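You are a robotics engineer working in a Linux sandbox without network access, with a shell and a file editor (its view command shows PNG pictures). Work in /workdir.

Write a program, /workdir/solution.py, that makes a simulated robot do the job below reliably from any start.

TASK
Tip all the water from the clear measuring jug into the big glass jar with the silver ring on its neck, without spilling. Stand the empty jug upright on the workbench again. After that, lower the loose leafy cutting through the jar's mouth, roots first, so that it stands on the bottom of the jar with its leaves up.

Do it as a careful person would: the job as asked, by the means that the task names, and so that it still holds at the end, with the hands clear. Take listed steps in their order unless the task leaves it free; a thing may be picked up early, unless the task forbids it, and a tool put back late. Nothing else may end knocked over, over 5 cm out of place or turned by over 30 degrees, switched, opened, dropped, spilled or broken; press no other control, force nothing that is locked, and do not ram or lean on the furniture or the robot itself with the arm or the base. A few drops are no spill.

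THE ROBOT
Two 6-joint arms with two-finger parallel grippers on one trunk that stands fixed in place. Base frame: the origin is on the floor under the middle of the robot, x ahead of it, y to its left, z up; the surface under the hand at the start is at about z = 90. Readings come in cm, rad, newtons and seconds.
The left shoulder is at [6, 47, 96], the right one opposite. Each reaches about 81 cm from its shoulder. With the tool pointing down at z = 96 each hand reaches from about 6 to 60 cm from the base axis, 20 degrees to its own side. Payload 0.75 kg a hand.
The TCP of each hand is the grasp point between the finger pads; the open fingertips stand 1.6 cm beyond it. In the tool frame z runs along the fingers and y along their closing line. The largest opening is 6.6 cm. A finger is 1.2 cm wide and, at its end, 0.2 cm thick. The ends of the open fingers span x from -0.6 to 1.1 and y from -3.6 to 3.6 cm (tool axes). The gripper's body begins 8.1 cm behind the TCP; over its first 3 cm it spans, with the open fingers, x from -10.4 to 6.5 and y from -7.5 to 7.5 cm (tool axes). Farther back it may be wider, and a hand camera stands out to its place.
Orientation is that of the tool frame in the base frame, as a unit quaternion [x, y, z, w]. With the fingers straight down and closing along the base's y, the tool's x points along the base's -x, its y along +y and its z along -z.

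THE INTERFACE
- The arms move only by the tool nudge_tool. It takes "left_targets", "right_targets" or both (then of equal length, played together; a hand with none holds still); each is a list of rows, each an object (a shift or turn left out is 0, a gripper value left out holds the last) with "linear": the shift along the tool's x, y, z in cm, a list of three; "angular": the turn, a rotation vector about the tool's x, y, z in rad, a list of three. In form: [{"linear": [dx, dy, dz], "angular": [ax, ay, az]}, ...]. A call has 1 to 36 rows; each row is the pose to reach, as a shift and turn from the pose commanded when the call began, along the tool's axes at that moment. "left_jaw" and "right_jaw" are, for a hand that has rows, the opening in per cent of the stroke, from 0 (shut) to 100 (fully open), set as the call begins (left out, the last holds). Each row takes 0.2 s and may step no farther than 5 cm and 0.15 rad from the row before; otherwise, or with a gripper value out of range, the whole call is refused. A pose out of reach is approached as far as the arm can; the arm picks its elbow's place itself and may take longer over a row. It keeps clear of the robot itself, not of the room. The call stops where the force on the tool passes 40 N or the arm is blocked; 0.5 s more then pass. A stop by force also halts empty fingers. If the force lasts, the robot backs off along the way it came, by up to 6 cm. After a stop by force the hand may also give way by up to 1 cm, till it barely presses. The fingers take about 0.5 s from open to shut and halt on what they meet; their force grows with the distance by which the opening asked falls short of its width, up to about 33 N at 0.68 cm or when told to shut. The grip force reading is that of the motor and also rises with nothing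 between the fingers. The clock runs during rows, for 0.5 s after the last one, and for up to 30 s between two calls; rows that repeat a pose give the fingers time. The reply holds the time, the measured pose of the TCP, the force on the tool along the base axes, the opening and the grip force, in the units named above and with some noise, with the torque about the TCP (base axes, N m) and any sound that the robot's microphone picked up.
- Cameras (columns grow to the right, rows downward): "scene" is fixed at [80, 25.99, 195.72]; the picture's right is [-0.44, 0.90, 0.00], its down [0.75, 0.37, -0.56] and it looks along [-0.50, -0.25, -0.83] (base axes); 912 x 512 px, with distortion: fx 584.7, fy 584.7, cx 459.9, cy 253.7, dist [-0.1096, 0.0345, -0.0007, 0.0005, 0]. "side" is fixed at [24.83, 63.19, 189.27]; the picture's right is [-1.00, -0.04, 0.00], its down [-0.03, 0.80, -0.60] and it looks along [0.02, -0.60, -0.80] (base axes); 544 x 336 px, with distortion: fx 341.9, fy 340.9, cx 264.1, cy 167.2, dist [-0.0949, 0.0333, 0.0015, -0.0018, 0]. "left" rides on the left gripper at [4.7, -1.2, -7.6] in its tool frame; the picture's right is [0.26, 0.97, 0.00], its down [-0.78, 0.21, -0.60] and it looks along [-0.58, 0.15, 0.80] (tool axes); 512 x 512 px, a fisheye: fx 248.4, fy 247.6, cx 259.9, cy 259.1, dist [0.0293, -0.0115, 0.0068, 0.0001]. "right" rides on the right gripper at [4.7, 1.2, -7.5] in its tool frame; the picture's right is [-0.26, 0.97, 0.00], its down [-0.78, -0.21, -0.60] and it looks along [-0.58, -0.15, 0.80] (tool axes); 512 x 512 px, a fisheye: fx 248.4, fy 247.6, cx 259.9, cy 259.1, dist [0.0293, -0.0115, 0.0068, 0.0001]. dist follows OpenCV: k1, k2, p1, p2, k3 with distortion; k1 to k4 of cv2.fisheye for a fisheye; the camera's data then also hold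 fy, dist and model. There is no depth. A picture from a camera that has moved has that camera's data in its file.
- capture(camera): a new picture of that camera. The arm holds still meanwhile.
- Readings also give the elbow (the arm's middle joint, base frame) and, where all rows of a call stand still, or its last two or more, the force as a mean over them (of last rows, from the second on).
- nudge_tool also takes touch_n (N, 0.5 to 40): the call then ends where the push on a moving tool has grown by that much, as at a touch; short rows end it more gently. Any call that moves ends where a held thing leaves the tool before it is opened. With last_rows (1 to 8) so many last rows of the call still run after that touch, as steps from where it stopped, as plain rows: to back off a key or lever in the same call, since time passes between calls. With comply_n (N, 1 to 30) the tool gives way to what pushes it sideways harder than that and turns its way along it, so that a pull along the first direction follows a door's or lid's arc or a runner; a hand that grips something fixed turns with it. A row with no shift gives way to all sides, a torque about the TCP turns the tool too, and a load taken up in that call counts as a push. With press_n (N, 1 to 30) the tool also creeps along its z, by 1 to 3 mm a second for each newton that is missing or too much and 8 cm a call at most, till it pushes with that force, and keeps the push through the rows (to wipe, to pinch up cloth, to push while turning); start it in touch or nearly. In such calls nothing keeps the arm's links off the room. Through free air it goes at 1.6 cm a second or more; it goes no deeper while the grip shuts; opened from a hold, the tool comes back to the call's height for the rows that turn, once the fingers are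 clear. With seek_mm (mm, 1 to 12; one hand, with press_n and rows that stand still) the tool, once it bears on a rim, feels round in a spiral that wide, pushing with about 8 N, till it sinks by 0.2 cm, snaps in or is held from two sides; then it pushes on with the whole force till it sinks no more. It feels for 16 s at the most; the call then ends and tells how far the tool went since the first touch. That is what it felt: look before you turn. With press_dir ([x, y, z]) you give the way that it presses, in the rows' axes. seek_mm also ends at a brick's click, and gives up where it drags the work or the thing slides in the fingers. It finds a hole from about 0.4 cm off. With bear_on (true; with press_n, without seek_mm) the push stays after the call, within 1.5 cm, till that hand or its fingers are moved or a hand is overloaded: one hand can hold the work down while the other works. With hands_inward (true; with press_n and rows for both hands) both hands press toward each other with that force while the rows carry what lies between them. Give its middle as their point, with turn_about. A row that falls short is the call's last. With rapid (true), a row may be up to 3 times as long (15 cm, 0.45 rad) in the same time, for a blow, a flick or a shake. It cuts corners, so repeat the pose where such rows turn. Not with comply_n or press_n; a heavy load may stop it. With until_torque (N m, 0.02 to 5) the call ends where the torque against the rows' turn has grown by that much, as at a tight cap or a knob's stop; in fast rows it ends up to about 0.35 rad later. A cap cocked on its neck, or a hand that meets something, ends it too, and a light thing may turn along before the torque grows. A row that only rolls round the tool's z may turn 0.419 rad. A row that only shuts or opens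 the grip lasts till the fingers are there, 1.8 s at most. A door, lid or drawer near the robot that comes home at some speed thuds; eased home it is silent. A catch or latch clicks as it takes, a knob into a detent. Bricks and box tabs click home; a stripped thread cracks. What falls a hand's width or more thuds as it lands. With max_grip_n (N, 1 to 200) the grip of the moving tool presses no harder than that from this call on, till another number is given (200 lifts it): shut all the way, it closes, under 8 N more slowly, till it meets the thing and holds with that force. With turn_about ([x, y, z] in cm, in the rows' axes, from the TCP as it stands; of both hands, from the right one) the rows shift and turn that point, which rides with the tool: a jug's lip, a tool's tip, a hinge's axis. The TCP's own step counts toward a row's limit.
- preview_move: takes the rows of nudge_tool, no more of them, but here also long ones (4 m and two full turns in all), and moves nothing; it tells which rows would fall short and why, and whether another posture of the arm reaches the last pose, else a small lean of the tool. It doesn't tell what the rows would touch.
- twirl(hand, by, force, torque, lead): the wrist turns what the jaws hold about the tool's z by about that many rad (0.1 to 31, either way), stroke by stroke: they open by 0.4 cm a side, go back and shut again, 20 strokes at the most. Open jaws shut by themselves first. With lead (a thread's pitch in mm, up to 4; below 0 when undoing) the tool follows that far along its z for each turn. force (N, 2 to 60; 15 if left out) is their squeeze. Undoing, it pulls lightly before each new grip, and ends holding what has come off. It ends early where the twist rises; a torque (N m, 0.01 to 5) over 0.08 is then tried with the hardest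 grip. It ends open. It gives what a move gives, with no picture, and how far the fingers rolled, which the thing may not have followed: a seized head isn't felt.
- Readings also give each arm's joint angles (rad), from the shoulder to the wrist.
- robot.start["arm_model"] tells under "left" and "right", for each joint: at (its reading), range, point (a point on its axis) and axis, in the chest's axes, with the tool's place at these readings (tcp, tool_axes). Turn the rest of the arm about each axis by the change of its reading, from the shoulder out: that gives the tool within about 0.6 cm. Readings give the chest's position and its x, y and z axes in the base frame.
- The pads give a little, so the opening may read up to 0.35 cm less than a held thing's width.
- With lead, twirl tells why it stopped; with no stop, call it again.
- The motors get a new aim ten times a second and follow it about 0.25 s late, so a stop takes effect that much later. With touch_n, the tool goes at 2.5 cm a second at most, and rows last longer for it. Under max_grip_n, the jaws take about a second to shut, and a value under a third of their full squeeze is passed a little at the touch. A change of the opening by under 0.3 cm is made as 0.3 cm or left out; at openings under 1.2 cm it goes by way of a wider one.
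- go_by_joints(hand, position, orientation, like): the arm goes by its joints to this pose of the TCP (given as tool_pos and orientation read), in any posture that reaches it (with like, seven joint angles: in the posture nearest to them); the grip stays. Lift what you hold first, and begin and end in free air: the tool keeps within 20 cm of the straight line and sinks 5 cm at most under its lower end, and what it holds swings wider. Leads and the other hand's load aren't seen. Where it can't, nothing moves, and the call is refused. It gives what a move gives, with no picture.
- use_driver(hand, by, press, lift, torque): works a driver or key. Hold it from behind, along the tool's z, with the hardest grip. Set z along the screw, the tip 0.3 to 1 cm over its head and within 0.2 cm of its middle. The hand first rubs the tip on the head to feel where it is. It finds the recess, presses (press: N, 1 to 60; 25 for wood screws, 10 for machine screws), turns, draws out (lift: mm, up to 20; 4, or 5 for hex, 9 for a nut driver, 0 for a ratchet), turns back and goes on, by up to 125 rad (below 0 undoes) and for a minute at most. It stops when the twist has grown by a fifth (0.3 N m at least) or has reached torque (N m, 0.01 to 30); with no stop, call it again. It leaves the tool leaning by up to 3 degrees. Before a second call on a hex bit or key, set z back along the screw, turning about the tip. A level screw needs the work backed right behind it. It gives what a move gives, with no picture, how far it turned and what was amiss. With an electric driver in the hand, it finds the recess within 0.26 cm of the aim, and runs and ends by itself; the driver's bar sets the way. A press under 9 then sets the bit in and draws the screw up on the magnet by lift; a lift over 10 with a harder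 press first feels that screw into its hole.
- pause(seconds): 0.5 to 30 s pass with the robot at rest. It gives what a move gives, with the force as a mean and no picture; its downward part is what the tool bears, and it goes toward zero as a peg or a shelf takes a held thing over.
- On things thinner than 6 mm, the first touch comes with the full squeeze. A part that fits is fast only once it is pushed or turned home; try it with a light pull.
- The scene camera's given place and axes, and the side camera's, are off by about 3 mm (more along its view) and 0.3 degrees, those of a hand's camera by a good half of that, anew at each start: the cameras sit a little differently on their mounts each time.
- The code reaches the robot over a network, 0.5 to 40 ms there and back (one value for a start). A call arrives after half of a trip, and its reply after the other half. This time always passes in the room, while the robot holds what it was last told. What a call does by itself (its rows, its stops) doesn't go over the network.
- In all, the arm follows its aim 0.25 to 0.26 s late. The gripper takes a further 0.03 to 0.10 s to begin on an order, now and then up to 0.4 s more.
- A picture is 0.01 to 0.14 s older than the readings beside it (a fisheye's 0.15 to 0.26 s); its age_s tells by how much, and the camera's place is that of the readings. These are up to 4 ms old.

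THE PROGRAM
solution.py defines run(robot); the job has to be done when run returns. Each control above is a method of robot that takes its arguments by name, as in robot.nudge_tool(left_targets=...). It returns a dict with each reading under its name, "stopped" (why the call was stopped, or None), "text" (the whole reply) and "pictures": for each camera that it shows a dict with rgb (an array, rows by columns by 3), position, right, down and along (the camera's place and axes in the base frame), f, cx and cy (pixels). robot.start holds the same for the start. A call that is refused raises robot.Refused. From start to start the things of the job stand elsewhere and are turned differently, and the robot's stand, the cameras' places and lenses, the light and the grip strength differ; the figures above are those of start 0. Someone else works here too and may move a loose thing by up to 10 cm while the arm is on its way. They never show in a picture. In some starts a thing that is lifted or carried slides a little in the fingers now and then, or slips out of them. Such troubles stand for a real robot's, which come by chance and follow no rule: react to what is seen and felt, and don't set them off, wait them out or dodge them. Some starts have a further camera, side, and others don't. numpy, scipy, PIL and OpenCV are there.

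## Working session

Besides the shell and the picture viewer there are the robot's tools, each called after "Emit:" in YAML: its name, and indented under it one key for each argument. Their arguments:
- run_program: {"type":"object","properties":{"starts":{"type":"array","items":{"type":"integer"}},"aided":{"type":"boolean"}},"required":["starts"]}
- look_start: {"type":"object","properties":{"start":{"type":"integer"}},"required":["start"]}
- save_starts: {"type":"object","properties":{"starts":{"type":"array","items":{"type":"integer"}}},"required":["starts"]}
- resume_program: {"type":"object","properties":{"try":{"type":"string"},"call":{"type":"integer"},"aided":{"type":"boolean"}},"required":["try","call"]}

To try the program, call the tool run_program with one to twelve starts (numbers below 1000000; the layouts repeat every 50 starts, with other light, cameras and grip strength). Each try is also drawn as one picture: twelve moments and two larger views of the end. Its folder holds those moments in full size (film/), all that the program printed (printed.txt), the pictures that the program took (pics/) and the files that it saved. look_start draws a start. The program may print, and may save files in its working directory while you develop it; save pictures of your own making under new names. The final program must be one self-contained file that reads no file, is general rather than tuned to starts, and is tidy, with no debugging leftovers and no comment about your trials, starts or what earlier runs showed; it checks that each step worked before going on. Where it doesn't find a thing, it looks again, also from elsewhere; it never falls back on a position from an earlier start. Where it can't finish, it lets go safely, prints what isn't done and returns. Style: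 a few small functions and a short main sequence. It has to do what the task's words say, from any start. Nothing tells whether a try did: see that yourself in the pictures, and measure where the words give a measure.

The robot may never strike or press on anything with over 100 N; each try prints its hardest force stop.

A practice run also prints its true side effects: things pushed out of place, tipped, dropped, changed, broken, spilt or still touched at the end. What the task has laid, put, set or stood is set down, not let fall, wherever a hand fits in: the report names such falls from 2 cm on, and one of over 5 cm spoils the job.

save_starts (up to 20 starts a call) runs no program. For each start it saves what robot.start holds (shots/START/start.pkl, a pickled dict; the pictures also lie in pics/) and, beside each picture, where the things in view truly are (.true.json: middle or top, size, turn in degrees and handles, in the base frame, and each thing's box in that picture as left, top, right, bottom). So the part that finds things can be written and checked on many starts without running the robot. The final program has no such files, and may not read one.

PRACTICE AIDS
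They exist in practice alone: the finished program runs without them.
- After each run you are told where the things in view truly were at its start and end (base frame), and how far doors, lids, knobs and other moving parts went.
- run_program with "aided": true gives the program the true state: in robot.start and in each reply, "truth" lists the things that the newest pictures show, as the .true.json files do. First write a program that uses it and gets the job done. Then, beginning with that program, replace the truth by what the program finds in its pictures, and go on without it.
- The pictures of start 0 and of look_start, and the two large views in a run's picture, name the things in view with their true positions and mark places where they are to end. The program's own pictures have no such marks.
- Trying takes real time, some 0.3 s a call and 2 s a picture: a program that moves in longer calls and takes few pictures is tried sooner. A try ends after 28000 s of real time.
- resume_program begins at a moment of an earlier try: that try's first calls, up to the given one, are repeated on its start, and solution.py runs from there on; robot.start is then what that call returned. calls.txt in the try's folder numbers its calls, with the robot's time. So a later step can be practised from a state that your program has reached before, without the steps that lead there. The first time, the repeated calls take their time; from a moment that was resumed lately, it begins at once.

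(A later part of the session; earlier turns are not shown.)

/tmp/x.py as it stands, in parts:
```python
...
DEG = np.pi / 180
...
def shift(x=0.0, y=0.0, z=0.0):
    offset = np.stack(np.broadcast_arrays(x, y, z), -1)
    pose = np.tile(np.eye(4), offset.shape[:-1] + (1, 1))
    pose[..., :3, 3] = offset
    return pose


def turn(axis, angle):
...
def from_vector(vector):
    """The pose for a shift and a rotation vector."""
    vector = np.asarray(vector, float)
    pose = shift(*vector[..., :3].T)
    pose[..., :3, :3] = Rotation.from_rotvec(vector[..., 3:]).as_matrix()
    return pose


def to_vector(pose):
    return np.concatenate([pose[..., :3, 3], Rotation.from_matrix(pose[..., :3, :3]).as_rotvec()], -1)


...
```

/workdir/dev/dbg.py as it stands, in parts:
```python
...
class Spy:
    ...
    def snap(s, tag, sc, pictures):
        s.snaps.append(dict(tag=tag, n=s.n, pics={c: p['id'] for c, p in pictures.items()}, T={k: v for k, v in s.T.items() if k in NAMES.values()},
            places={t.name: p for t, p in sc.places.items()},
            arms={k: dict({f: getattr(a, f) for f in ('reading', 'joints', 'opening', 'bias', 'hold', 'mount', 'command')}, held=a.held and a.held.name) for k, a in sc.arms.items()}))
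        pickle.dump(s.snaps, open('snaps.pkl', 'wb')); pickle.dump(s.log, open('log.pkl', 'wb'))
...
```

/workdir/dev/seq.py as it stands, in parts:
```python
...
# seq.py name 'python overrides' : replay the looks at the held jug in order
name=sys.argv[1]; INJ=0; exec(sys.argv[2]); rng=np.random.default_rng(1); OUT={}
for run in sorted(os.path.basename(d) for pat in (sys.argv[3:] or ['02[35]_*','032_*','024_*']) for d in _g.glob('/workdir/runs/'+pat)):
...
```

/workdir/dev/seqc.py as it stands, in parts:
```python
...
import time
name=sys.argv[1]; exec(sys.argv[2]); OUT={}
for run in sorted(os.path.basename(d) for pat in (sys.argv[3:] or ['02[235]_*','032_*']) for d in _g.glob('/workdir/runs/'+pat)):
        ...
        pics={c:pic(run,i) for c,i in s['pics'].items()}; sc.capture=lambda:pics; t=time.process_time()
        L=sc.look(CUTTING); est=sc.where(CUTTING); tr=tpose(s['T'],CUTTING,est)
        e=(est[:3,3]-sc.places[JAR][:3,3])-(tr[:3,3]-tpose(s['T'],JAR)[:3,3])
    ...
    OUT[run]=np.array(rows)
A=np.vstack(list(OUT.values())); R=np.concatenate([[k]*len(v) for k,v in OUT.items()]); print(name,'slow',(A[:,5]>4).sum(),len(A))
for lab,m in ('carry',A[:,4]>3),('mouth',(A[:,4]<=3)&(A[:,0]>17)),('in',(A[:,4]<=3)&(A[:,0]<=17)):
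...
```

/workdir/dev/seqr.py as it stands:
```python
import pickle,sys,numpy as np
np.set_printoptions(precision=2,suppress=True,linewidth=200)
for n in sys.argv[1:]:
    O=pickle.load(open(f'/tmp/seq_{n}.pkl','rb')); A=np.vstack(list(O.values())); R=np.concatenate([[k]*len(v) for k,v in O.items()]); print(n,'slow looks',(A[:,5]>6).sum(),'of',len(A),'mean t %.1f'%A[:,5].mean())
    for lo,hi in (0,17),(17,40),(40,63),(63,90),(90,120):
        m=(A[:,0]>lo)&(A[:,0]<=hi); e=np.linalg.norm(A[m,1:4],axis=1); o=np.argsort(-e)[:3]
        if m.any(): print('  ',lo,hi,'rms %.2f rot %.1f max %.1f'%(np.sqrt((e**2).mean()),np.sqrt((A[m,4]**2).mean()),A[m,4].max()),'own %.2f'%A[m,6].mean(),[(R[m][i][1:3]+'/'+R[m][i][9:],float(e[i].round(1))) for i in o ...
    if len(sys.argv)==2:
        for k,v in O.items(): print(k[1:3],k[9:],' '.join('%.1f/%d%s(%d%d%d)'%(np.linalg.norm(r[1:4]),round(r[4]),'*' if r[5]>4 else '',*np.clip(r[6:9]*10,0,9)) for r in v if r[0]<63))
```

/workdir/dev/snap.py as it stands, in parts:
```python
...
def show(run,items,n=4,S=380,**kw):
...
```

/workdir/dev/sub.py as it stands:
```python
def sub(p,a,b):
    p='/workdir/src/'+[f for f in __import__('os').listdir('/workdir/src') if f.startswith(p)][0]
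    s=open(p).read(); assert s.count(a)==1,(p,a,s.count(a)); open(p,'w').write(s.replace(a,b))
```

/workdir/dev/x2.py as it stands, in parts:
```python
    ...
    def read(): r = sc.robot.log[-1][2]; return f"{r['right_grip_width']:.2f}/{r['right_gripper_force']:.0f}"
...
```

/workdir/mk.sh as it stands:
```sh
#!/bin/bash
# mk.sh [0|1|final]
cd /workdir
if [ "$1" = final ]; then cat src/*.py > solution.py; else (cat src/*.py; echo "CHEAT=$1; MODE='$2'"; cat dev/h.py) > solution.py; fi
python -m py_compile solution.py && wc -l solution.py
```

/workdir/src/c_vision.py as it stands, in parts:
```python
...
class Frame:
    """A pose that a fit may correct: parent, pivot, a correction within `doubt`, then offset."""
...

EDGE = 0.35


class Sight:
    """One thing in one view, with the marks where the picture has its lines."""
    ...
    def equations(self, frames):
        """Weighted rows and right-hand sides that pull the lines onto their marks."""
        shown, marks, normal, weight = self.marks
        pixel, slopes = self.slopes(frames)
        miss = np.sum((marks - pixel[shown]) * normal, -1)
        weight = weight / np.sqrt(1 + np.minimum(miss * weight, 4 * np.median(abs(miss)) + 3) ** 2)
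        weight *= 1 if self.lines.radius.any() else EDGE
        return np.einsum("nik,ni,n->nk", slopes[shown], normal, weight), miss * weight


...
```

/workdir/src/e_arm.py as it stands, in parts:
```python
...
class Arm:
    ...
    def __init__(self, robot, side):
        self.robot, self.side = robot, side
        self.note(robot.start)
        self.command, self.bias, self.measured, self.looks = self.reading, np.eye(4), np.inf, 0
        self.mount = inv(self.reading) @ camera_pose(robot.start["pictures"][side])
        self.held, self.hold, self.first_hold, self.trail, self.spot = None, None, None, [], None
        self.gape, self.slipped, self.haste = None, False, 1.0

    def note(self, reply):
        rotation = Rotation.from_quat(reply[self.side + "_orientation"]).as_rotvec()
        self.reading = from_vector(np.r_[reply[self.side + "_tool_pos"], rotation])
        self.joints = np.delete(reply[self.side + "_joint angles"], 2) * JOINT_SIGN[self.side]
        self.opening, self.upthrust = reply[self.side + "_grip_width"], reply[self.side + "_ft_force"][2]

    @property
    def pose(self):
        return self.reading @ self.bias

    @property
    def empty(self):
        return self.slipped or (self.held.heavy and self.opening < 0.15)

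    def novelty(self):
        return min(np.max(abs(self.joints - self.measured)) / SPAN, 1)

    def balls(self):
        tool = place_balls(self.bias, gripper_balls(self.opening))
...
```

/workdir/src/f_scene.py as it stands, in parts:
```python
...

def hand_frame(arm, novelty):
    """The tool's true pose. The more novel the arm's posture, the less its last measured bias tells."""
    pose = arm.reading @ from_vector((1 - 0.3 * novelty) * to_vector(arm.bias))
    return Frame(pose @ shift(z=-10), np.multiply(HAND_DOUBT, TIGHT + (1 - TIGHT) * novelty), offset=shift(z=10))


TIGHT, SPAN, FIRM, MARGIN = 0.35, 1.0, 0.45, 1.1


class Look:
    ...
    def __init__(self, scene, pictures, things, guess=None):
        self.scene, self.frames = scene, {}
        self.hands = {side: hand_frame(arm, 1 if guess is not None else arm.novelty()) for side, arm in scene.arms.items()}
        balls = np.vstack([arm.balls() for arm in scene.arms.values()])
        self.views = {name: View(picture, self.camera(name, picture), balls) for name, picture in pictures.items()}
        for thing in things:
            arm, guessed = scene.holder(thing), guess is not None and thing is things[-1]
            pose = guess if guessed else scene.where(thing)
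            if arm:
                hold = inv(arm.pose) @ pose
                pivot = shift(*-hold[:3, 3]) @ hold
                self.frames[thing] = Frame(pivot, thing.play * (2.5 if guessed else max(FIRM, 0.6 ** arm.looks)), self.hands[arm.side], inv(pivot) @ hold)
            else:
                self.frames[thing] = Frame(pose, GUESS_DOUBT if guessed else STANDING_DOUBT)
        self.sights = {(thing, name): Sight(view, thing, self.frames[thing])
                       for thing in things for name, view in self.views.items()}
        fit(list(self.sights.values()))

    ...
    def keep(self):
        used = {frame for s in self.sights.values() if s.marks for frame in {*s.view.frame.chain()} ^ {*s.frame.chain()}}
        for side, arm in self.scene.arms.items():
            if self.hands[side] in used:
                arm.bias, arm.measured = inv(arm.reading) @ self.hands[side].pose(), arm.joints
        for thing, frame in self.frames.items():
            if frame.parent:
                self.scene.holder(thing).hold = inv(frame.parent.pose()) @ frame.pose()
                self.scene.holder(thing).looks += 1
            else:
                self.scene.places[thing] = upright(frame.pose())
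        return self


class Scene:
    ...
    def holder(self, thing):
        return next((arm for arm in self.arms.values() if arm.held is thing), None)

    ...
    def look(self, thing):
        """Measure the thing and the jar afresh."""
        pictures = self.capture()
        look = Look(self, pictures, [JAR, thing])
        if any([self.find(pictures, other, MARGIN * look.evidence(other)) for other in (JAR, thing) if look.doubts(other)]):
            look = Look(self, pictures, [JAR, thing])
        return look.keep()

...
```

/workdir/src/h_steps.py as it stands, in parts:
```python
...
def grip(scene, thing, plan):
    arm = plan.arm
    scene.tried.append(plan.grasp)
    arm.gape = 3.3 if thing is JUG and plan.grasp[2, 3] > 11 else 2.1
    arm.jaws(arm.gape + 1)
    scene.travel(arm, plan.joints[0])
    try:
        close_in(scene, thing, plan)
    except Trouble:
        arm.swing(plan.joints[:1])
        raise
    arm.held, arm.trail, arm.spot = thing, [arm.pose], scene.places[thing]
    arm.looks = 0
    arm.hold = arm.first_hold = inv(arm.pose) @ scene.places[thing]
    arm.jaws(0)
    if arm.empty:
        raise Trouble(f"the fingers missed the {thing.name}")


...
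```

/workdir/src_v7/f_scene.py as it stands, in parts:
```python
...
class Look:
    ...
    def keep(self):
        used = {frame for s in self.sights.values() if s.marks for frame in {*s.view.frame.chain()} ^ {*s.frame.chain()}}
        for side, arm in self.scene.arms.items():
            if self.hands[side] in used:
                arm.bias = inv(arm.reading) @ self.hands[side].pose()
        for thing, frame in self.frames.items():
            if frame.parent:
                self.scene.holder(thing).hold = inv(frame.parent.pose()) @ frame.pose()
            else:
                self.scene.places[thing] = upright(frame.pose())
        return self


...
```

```bash
cd /workdir; sed -i 's/^A=np.vstack/if len(OUT)==1: print(OUT)\nA=np.vstack/' dev/seqc.py; (for o in "pass" "MARGIN=0"; do python dev/seqc.py "$o" "$o" 023_start71 | head -22; done > /tmp/c1 & for o in "FIRM=1" "TIGHT=1;SPAN=1e-9;FIRM=1;MARGIN=0"; do python dev/seqc.py "$o" "$o" 023_start71 | head -22; done > /tmp/c2; wait); cat /tmp/c1 /tmp/c2 | grep -v -E "^ +(carry|mouth|in) " | cut -c1-100; grep -E "plant( |>fetch )|!!" runs/023_start71/log.txt | cut -c1-250
```

```text
{'023_start71': array([[ 4.39, -0.21,  0.2 , -0.18, 24.03,  2.01,  0.97],
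       [ 4.71, -0.13,  0.17, -0.14, 24.18,  1.14,  0.97],
       [19.47,  0.13, -0.  , -0.15, 10.84,  1.38,  0.94],
       [19.75, -1.52, -1.74,  1.08,  0.89,  6.23,  1.  ],
       [20.01, -0.47,  0.31,  0.56,  0.55,  6.86,  1.  ],
       [20.2 , -0.97, -1.09,  0.69,  0.57,  7.15,  0.98],
       [20.31, -0.86, -0.84,  0.63,  0.47,  1.01,  0.98],
       [20.15, -1.6 ,  0.32,  0.71,  1.69,  1.02,  0.99],
       [19.65,  0.02,  0.77,  0.05,  0.65,  1.05,  1.  ],
       [19.7 ,  0.11,  0.44,  0.04,  0.51,  0.99,  1.  ],
       [20.1 , -0.14,  0.06,  0.06,  1.04,  1.  ,  1.  ],
       [20.  , -0.07,  0.02, -0.05,  0.94,  1.02,  0.99],
       [20.  , -0.07,  0.02, -0.18,  0.94,  0.83,  0.99],
       [18.89, -0.03, -0.09, -0.2 ,  0.34,  1.1 ,  1.  ],
       [18.29, -0.01, -0.1 , -0.25,  0.25,  1.25,  1.  ],
       [16.39,  0.1 , -0.18, -0.24,  0.15,  1.44,  1.  ],
       [13.19, -0.08, -0.02,  0.01,  0.13,  1.31,  1.  ],
       [ 6.69, -0.03, -0.13,  0.  ,  0.05,  1.15,  1.  ]])}
pass slow 3 18
{'023_start71': array([[ 4.39, -0.21,  0.2 , -0.18, 24.03,  1.56,  0.97],
       [ 4.71, -0.13,  0.17, -0.14, 24.18,  0.83,  0.97],
       [19.47,  0.13, -0.  , -0.15, 10.84,  1.09,  0.94],
       [19.75, -1.52, -1.74,  1.08,  0.89,  6.15,  1.  ],
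       [20.01, -0.47,  0.31,  0.56,  0.55,  6.62,  1.  ],
       [20.2 , -0.97, -1.09,  0.69,  0.57,  7.22,  0.98],
       [20.31, -0.86, -0.84,  0.63,  0.47,  0.98,  0.98],
       [20.15, -1.6 ,  0.32,  0.71,  1.69,  0.98,  0.99],
       [19.65,  0.02,  0.77,  0.05,  0.65,  0.97,  1.  ],
       [19.7 ,  0.11,  0.44,  0.04,  0.51,  0.87,  1.  ],
       [20.1 , -0.14,  0.06,  0.06,  1.04,  0.88,  1.  ],
       [20.  , -0.07,  0.02, -0.05,  0.94,  0.87,  0.99],
       [20.  , -0.07,  0.02, -0.18,  0.94,  0.88,  0.99],
       [18.89, -0.03, -0.09, -0.2 ,  0.34,  0.97,  1.  ],
       [18.29, -0.01, -0.1 , -0.25,  0.25,  1.1 ,  1.  ],
       [16.39,  0.1 , -0.18, -0.24,  0.15,  1.26,  1.  ],
       [13.19, -0.08, -0.02,  0.01,  0.13,  1.14,  1.  ],
       [ 6.69, -0.03, -0.13,  0.  ,  0.05,  1.15,  1.  ]])}
MARGIN=0 slow 3 18
{'023_start71': array([[ 4.39, -0.21,  0.2 , -0.18, 24.03,  1.93,  0.97],
       [ 4.7 , -0.12,  0.18, -0.16, 24.18,  1.37,  0.94],
       [19.46,  0.13,  0.03, -0.14, 10.87,  1.8 ,  0.98],
       [19.73, -1.55, -1.71,  1.03,  0.92,  6.85,  1.  ],
       [19.99, -0.73,  0.09,  0.68,  0.58,  6.91,  1.  ],
       [20.19, -1.06, -1.38,  0.73,  0.57,  7.89,  0.98],
       [20.31, -0.84, -0.9 ,  0.58,  0.47,  1.53,  0.97],
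       [20.2 , -1.28,  0.19,  0.67,  1.41,  1.34,  0.97],
       [19.4 , -1.15, -0.92,  0.62,  1.45,  7.27,  0.98],
       [19.63, -0.11,  0.26,  0.29,  0.7 ,  1.22,  0.99],
       [20.1 , -0.17,  0.02,  0.08,  1.04,  1.24,  0.99],
       [20.  , -0.09,  0.05, -0.05,  0.94,  1.21,  1.  ],
       [20.  , -0.09,  0.  , -0.16,  0.94,  1.26,  0.99],
       [18.88, -0.06, -0.08, -0.23,  0.36,  1.38,  1.  ],
       [18.29, -0.05, -0.09, -0.28,  0.27,  1.58,  0.99],
       [16.39,  0.04, -0.21, -0.24,  0.2 ,  1.61,  1.  ],
       [13.19, -0.09, -0.  ,  0.01,  0.13,  1.41,  1.  ],
       [ 6.74,  0.1 , -0.18,  0.06,  0.14,  6.03,  1.  ]])}
FIRM=1 slow 5 18
{'023_start71': array([[ 4.39, -0.21,  0.2 , -0.18, 24.03,  1.88,  0.97],
       [ 4.69, -0.14,  0.16, -0.01, 24.19,  1.06,  0.97],
       [19.48, -0.06, -0.08, -0.27, 10.68,  1.79,  0.96],
       [19.76, -1.53, -1.57,  1.03,  0.89,  7.21,  1.  ],
       [20.08,  0.1 ,  0.35, -0.18,  0.34,  7.56,  1.  ],
       [20.28, -0.2 ,  0.61, -0.2 ,  0.44,  6.64,  1.  ],
       [20.39, -0.19, -0.14, -0.29,  0.34,  7.16,  1.  ],
       [20.53,  0.06,  0.21, -0.35,  0.25,  6.48,  0.99],
       [19.64,  0.02,  0.28, -0.2 ,  0.69,  1.68,  1.  ],
       [19.64,  0.03,  0.26,  0.01,  0.68,  1.64,  1.  ],
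       [20.1 , -0.08,  0.03, -0.05,  1.04,  1.56,  1.  ],
       [20.  , -0.02, -0.01, -0.11,  0.94,  1.47,  1.  ],
       [20.  , -0.05,  0.04, -0.19,  0.94,  1.44,  1.  ],
       [18.87,  0.01,  0.03, -0.18,  0.45,  1.87,  1.  ],
       [18.23, -0.31,  0.01, -0.16,  0.43,  1.8 ,  1.  ],
       [16.23, -0.25,  0.17, -0.15,  0.38,  1.8 ,  1.  ],
       [13.14, -0.26,  0.01, -0.13,  0.29,  1.92,  1.  ],
       [ 6.69,  0.14,  0.32, -0.31,  0.05,  7.11,  1.  ]])}
TIGHT=1;SPAN=1e-9;FIRM=1;MARGIN=0 slow 6 18
23 n175 t294 plant>fetch jar/s:1.00*1.0 jar/r:0.67*0.3 cut/s:0.74*0.2 cut/l:0.97*0.5 cut/r:1.00*1.0 ev 2.4 | tilt 3 true [ -7.86 -22.68   4.4 ] err [-0.23  0.23 -0.15] was [0.78 1.29 0.59] rot [ 0.  0. -0.] w 0.16 b [-0.3  0.3 -0.3 -1.6  0.2 -1.5]
24 n182 t305 plant>fetch jar/s:1.00*1.0 jar/r:1.00*1.0 cut/s:0.74*0.1 cut/l:0.97*0.5 cut/r:1.00*0.3 ev 1.3 | tilt 3 true [ -7.62 -22.95   4.69] err [-0.22  0.19 -0.04] was [-0.66  0.53 -0.1 ] rot [ 0.  0. -1.] w 0.16 b [-0.3  0.3 -0.4 -1.4 -1.1 -1.2]
25 n187 t311 plant>fetch jar/s:1.00*1.0 jar/r:0.93*1.0 cut/s:0.85*0.2 cut/l:0.94*0.5 cut/r:1.00*0.9 ev 2.5 | tilt 2 true [-3.9  -9.98 19.48] err [ 0.03 -0.08 -0.25] was [ 0.12 -0.58 -0.05] rot [-1.  1.  0.] w 0.16 b [-0.1  0.4 -0.4 -1.5 -0.6 -0.5]
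26 n192 t316 plant>fetch jar/s:0.54*0.6 jar/r:0.92*1.0 ev 2.0 | err [3.79 2.08 0.   8.46] jar [3.79 2.08] b [ 0.7  0.4  0.  -1.   3.1  4.5]
26 n192 t316 plant>fetch jar/s:0.53*0.6 jar/r:0.92*1.0 cut/s:0.00*0.1 cut/l:0.99*0.5 cut/r:0.98*1.0 ev 2.3 | tilt 2 true [ 0.81 -0.38 19.75] err [-1.52 -1.55  0.98] was [-4.04 -1.79  0.62] rot [-2. -0. -1.] w 0.16 b [-1.   1.1 -0.2 -2.8 -3.4  2.1]
27 n200 t334 plant>fetch jar/s:0.00*0.1 jar/r:1.00*1.0 cut/s:0.34*0.2 cut/l:1.00*0.5 cut/r:1.00*0.7 ev 1.8 | tilt 1 true [ 0.54 -0.06 20.02] err [-0.32  0.4   0.13] was [ 0.48 -0.23  0.83] rot [-1. -1. -1.] w 0.16 b [-0.4  0.9 -0.3 -2.4 -1.2  2.4]
28 n208 t352 plant>fetch jar/s:0.59*0.6 jar/r:0.98*1.0 ev 2.2 | err [ 3.24  1.42 -0.   -4.92] jar [3.24 1.42] b [ 0.7  1.   1.1 -2.9  2.5  6.7]
28 n208 t352 plant>fetch jar/s:0.63*0.6 jar/r:0.98*1.0 cut/s:0.00*0.1 cut/l:0.99*0.5 cut/r:0.99*0.7 ev 1.6 | tilt 1 true [ 0.51  0.2  20.24] err [-0.74  0.03  0.38] was [-1.86 -1.04  0.2 ] rot [-3. -4. -3.] w 0.16 b [-0.5  1.1 -0.2 -1.7 -1.2  6.4]
29 n214 t359 plant>fetch jar/s:0.62*0.6 jar/r:0.96*1.0 cut/s:0.02*0.5 cut/l:0.99*0.5 cut/r:0.96*0.8 ev 1.8 | tilt 1 true [ 0.42  0.19 20.34] err [-0.71 -0.01  0.35] was [-0.71 -0.01  0.34] rot [-3. -3. -3.] w 0.16 b [-0.5  1.2 -0.2 -1.3 -1.1  6.4]
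30 n219 t363 plant>fetch jar/s:0.68*0.5 jar/r:0.94*1.0 cut/s:0.00*0.1 cut/l:1.00*0.5 cut/r:1.00*0.7 ev 1.7 | tilt 7 true [ 2.08 -0.58 20.1 ] err [-2.07  0.4   0.54] was [-2.28  0.88  0.45] rot [ 2. -6. -5.] w 0.16 b [-0.6  0.9 -0.1 -0.  -1.7  6.5]
31 n224 t366 plant>fetch jar/s:1.00*0.3 jar/r:0.91*1.0 cut/s:0.83*0.1 cut/l:1.00*0.5 cut/r:1.00*0.8 ev 1.9 | tilt 7 true [ 0.49 -0.48 19.64] err [-0.05  0.27 -0.24] was [1.79 1.69 0.2 ] rot [-2. -2. -3.] w 0.16 b [-0.   0.7 -0.2  0.6  0.   1.7]
32 n230 t371 plant>fetch jar/s:1.00*0.3 jar/r:0.87*1.0 cut/s:0.88*0.1 cut/l:1.00*0.5 cut/r:0.98*0.7 ev 1.7 | tilt 7 true [ 0.49 -0.49 19.63] err [-0.02 -0.09  0.  ] was [ 0.75  0.45 -0.17] rot [ 0. -0. -1.] w 0.16 b [-0.   0.7 -0.3 -0.4  0.5 -1. ]
33 n235 t374 plant>fetch jar/s:0.94*0.5 jar/r:0.93*1.0 cut/s:0.85*0.4 cut/l:1.00*0.5 cut/r:1.00*0.7 ev 2.1 | tilt 0 true [ 1.02  0.2  20.1 ] err [-0.05  0.01 -0.14] was [ 0.   -0.04 -0.02] rot [-0.  0. -1.] w 0.16 b [ 0.1  0.5 -0.3 -0.2  0.4 -0.3]
34 n240 t377 plant>fetch jar/s:0.93*0.5 jar/r:0.99*1.0 cut/s:0.94*0.5 cut/l:1.00*0.5 cut/r:1.00*0.7 ev 2.2 | tilt 0 true [ 0.92  0.2  20.  ] err [-0.03  0.04 -0.09] was [ 0.03  0.2  -0.12] rot [-0.  0. -1.] w 0.16 b [ 0.   0.4 -0.4 -0.2  0.2 -0.5]
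35 n244 t379 plant jar/s:0.98*0.5 jar/r:0.97*1.0 cut/s:0.96*0.5 cut/l:1.00*0.5 cut/r:1.00*0.7 ev 2.2 | tilt 0 true [ 0.92  0.2  20.  ] err [-0.06  0.1  -0.16] was [-0.    0.11 -0.16] rot [-0.  0. -1.] w 0.16 b [ 0.1  0.4 -0.4 -0.1  0.3 -0.6]
36 n251 t384 plant jar/s:0.92*0.6 jar/r:0.96*1.0 cut/s:0.94*0.5 cut/l:1.00*0.5 cut/r:1.00*0.8 ev 2.4 | tilt 1 true [-0.19 -0.38 18.88] err [ 0.01  0.02 -0.15] was [ 0.1   0.02 -0.16] rot [-1.  0.  0.] w 0.16 b [ 0.   0.4 -0.4 -0.9  0.2 -0.8]
37 n258 t390 plant jar/s:0.92*0.6 jar/r:0.94*1.0 cut/s:0.92*0.5 cut/l:1.00*0.5 cut/r:1.00*0.8 ev 2.5 | tilt 1 true [ 0.27  0.24 18.27] err [-0.19 -0.06 -0.17] was [-0.25 -0.13 -0.17] rot [0. 1. 0.] w 0.16 b [ 0.1  0.4 -0.4 -1.1  0.  -0.6]
38 n264 t394 plant jar/s:0.93*0.7 jar/r:0.97*1.0 cut/s:0.93*0.5 cut/l:1.00*0.5 cut/r:0.99*0.9 ev 2.8 | tilt 1 true [ 0.38 -0.09 16.25] err [-0.28  0.14 -0.13] was [-0.28  0.18 -0.07] rot [ 1. -0.  0.] w 0.16 b [ 0.1  0.4 -0.4 -1.3 -0.1 -1. ]
39 n269 t397 plant jar/s:0.97*0.6 jar/r:0.97*1.0 cut/s:0.97*0.5 cut/l:1.00*0.5 cut/r:1.00*1.0 ev 2.8 | tilt 1 true [ 0.17  0.1  13.17] err [-0.17 -0.02 -0.14] was [-0.27  0.04  0.26] rot [ 0.  1. -0.] w 0.16 b [ 0.1  0.4 -0.3 -1.5 -0.2 -0.9]
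40 n274 t402 plant jar/s:0.00*0.2 jar/r:0.94*1.0 cut/s:0.55*0.5 cut/l:1.00*0.5 cut/r:0.89*1.0 ev 2.5 | tilt 1 true [ 0.21 -0.08  6.63] err [-0.01  0.25 -0.14] was [ 0.06  0.46 -0.1 ] rot [-0. -0.  0.] w 0.16 b [ 0.1  0.3 -0.3 -1.4 -0.  -1.4]
41 n292 t424 plant jar/s:0.96*0.6 jar/l:0.64*0.9 jar/r:0.96*1.0 cut/s:0.93*0.4 cut/l:0.75*0.6 cut/r:0.75*0.9 ev 2.5 | err [-0.11  0.4  -0.31  0.08] jar [-0.4  -0.19] b [ 0.   0.2  0.1 -0.7  1.1 -1. ] [-0.1 -0.1 -0.6  2.1  0.2  5.7]
```

```bash
cd /workdir; python - <<'E'
exec(open('dev/sub.py').read())
sub('f','hand_frame(arm, 1 if guess is not None else arm.novelty())','hand_frame(arm, arm.novelty())')
E
python dev/seqc.py x pass 023_start71 | head -22 | cut -c1-100; python - <<'E'
exec(open('/workdir/dev/snap.py').read())
show('023_start71',[(i,CUTTING,'sr') for i in (26,28)],n=4,S=380,pad=40)
E
```

```text
{'023_start71': array([[ 4.39, -0.21,  0.2 , -0.18, 24.03,  1.96,  0.97],
       [ 4.71, -0.13,  0.17, -0.14, 24.18,  1.06,  0.97],
       [19.47,  0.13, -0.  , -0.15, 10.84,  1.4 ,  0.94],
       [19.86,  0.14, -0.19, -0.07,  0.39,  4.13,  1.  ],
       [20.05,  0.17,  0.27, -0.18,  0.13,  5.75,  1.  ],
       [20.29, -0.11,  0.26, -0.13,  0.31,  5.63,  1.  ],
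       [20.39, -0.04,  0.21, -0.23,  0.26,  5.45,  1.  ],
       [20.5 ,  0.08,  0.42, -0.21,  0.31,  4.92,  0.99],
       [19.65,  0.07,  0.37, -0.19,  0.63,  1.06,  1.  ],
       [19.65,  0.05,  0.17,  0.  ,  0.65,  0.94,  1.  ],
       [20.1 , -0.04,  0.06, -0.04,  1.04,  1.1 ,  1.  ],
       [20.  , -0.  ,  0.06, -0.02,  0.94,  1.08,  1.  ],
       [20.  , -0.03,  0.07, -0.13,  0.94,  1.16,  1.  ],
       [18.88,  0.01, -0.01, -0.15,  0.4 ,  1.25,  1.  ],
       [18.29, -0.04, -0.09, -0.18,  0.26,  1.29,  1.  ],
       [16.38,  0.14, -0.08, -0.2 ,  0.11,  1.54,  1.  ],
       [13.19, -0.03,  0.02, -0.1 ,  0.07,  1.28,  1.  ],
       [ 6.69,  0.07,  0.19, -0.22,  0.05,  1.36,  1.  ]])}
x slow 5 18
   carry 3 mean [-0.07  0.12 -0.16] rms [0.16 0.15 0.16] [('23/71', 0.3), ('23/71', 0.2), ('23/71', 
   mouth 12 mean [ 0.02  0.13 -0.13] rms [0.08 0.22 0.15] [('23/71', 0.4), ('23/71', 0.4), ('23/71',
   in 3 mean [ 0.06  0.04 -0.17] rms [0.09 0.12 0.18] [('23/71', 0.2), ('23/71', 0.2), ('23/71', 0.0
```

View /workdir/pics/a.png

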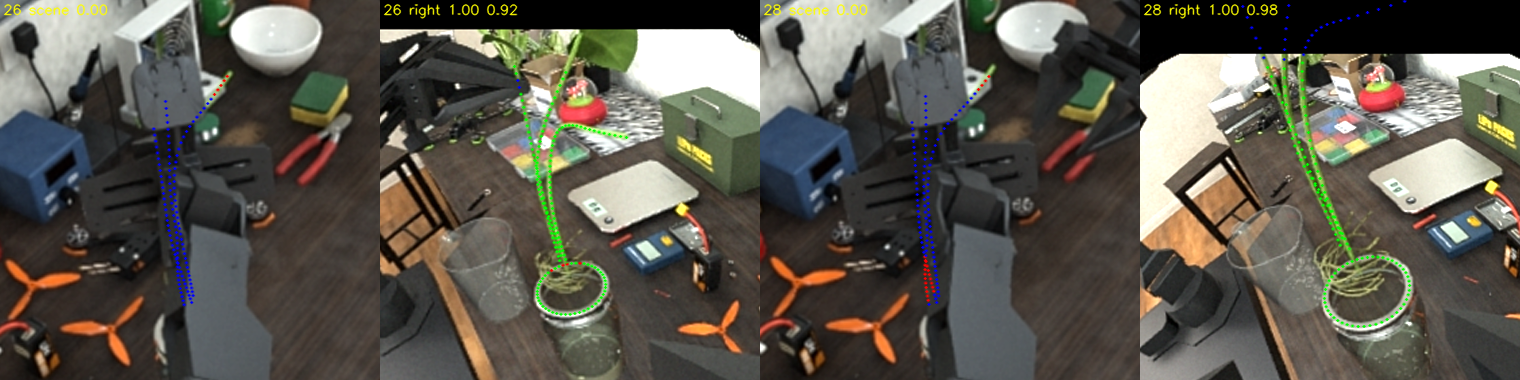

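```bash
cd /workdir; python - <<'E'
exec(open('dev/sub.py').read())
sub('f','''def hand_frame(arm, novelty):
    """The tool's true pose. The more novel the arm's posture, the less its last measured bias tells."""
    pose = arm.reading @ from_vector((1 - 0.3 * novelty) * to_vector(arm.bias))
    return Frame(pose @ shift(z=-10), np.multiply(HAND_DOUBT, TIGHT + (1 - TIGHT) * novelty), offset=shift(z=10))


TIGHT, SPAN, FIRM, MARGIN = 0.35, 1.0, 0.45, 1.1
''','''def hand_frame(arm):
    pose = arm.reading @ from_vector((1 - 0.3 * arm.slack ** 2) * to_vector(arm.bias))
    return Frame(pose @ shift(z=-10), np.multiply(HAND_DOUBT, arm.slack), offset=shift(z=10))
''')
sub('f','hand_frame(arm, arm.novelty())','hand_frame(arm)')
sub('f','max(FIRM, 0.6 ** arm.looks)','arm.slack')
sub('f','self.scene, self.frames = scene, {}','self.scene, self.guess, self.frames = scene, guess, {}')
sub('f','''                arm.bias, arm.measured = inv(arm.reading) @ self.hands[side].pose(), arm.joints
''','''                arm.bias = inv(arm.reading) @ self.hands[side].pose()
                arm.measured = arm.joints if self.guess is None else arm.measured
''')
sub('f','''                self.scene.holder(thing).looks += 1
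''','')
sub('f','MARGIN * look','1.1 * look')
sub('e','''    def novelty(self):
        return min(np.max(abs(self.joints - self.measured)) / SPAN, 1)
''','''    @property
    def slack(self):
        """How unsure `bias` and `hold` are, up to 1; it grows as the joints leave those at which they were `measured`."""
        return min(0.35 + 0.65 * np.max(abs(self.joints - self.measured)), 1)
''')
sub('e','self.command, self.bias, self.measured, self.looks = self.reading, np.eye(4), np.inf, 0','self.command, self.bias, self.measured = self.reading, np.eye(4), np.inf')
sub('h','''    arm.looks = 0
''','')
sub('h','''    arm.held, arm.trail, arm.spot = thing, [arm.pose], scene.places[thing]''','''    arm.held, arm.trail, arm.spot, arm.measured = thing, [arm.pose], scene.places[thing], np.inf''')
sub('c','''EDGE = 0.35


''','')
sub('c','''        weight *= 1 if self.lines.radius.any() else EDGE
''','''        weight *= 1 if self.lines.radius.any() else 0.35
''')
sub('c','''"""Weighted rows and right-hand sides that pull the lines onto their marks."""''','''"""Weighted rows and right-hand sides that pull the lines onto their marks; the edges of clear things weigh less."""''')
s=open('dev/seqc.py').read()
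s=s.replace("exec(sys.argv[2]);","INJ=0; exec(sys.argv[2]); rng=np.random.default_rng(1);")
s=s.replace("        L=sc.look(CUTTING)","""        if INJ and s is P[4]:
            arm.hold=shift(z=1)@turn('y',rng.uniform(-8,8)*DEG)@shift(z=-1)@arm.hold@shift(z=rng.uniform(.5,2))
        L=sc.look(CUTTING)""")
open('dev/seqc.py','w').write(s)
E
(python dev/seq.py n1 "pass"; python dev/seqc.py n1 pass > /tmp/c1) &  (python dev/seq.py n1i "INJ=1"; python dev/seqc.py n1i INJ=1 > /tmp/c2); wait;  python dev/seqr.py n1 n1i; cat /tmp/c1 /tmp/c2
```

```text
Still running in the background as job /tmp/bash_jobs.1000/c1aecb177c4d (pid 10810).
```

```bash
cat /tmp/bash_jobs.1000/c1aecb177c4d/stdout /tmp/bash_jobs.1000/c1aecb177c4d/stderr
```

```text
n1 slow looks 4 of 291 mean t 1.7
   0 17 rms 0.66 rot 3.5 max 24.6 own 0.77 [('23/27', 3.0), ('25/57', 2.3), ('32/65', 1.7)]
   17 40 rms 0.41 rot 2.1 max 4.9 own 0.76 [('23/62', 0.8), ('24/51', 0.8), ('25/57', 0.7)]
   40 63 rms 0.49 rot 2.4 max 4.6 own 0.78 [('23/62', 1.1), ('32/63', 1.1), ('24/64', 1.0)]
   63 90 rms 0.45 rot 2.3 max 4.8 own 0.75 [('25/52', 1.1), ('23/53', 0.7), ('25/63', 0.7)]
   90 120 rms 0.46 rot 2.1 max 5.0 own 0.75 [('32/65', 1.0), ('25/52', 0.8), ('23/62', 0.7)]
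n1i slow looks 19 of 291 mean t 2.3
   0 17 rms 0.66 rot 3.5 max 24.6 own 0.77 [('23/27', 3.0), ('25/57', 2.3), ('32/65', 1.7)]
   17 40 rms 0.42 rot 3.0 max 8.1 own 0.72 [('25/76', 1.1), ('25/61', 0.8), ('25/63', 0.8)]
   40 63 rms 0.51 rot 3.3 max 8.6 own 0.73 [('25/63', 1.6), ('25/76', 1.1), ('32/63', 1.0)]
   63 90 rms 0.45 rot 2.4 max 6.2 own 0.75 [('25/52', 1.3), ('25/52', 0.8), ('24/51', 0.7)]
   90 120 rms 0.43 rot 2.1 max 6.3 own 0.75 [('25/52', 0.8), ('32/65', 0.8), ('23/24', 0.6)]
n1 slow 19 330
   carry 97 mean [ 0.03  0.01 -0.13] rms [0.18 0.26 0.27] [('22/0', 0.8), ('32/67', 0.7), ('22/20', 0.7)] [('32/66', 0.7), ('23/27', 0.6), ('22/20', 0.6)]
   mouth 140 mean [ 0.05  0.   -0.21] rms [0.13 0.14 0.26] [('22/19', 0.4), ('23/23', 0.4), ('22/19', 0.4)] [('32/63', 0.7), ('32/63', 0.7), ('32/63', 0.7)]
   in 93 mean [ 0.05  0.   -0.18] rms [0.14 0.13 0.23] [('32/63', 0.5), ('22/19', 0.5), ('25/63', 0.5)] [('25/57', 0.6), ('25/57', 0.6), ('25/57', 0.4)]
Traceback (most recent call last):
  File "/workdir/dev/seqc.py", line 11, in <module>
    if INJ and s is P[4]:
                    ~^^^
IndexError: list index out of range
```

```bash
cd /workdir; sed -i 's/if INJ and s is P\[4\]:/if INJ and len(P)>4 and s is P[4]:/' dev/seqc.py; ./mk.sh 0; cp -r src src_v8; (python dev/seqc.py n1i INJ=1 '025_*' '032_*' > /tmp/c2 2>&1 &)
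```

```text
1318 solution.py
```

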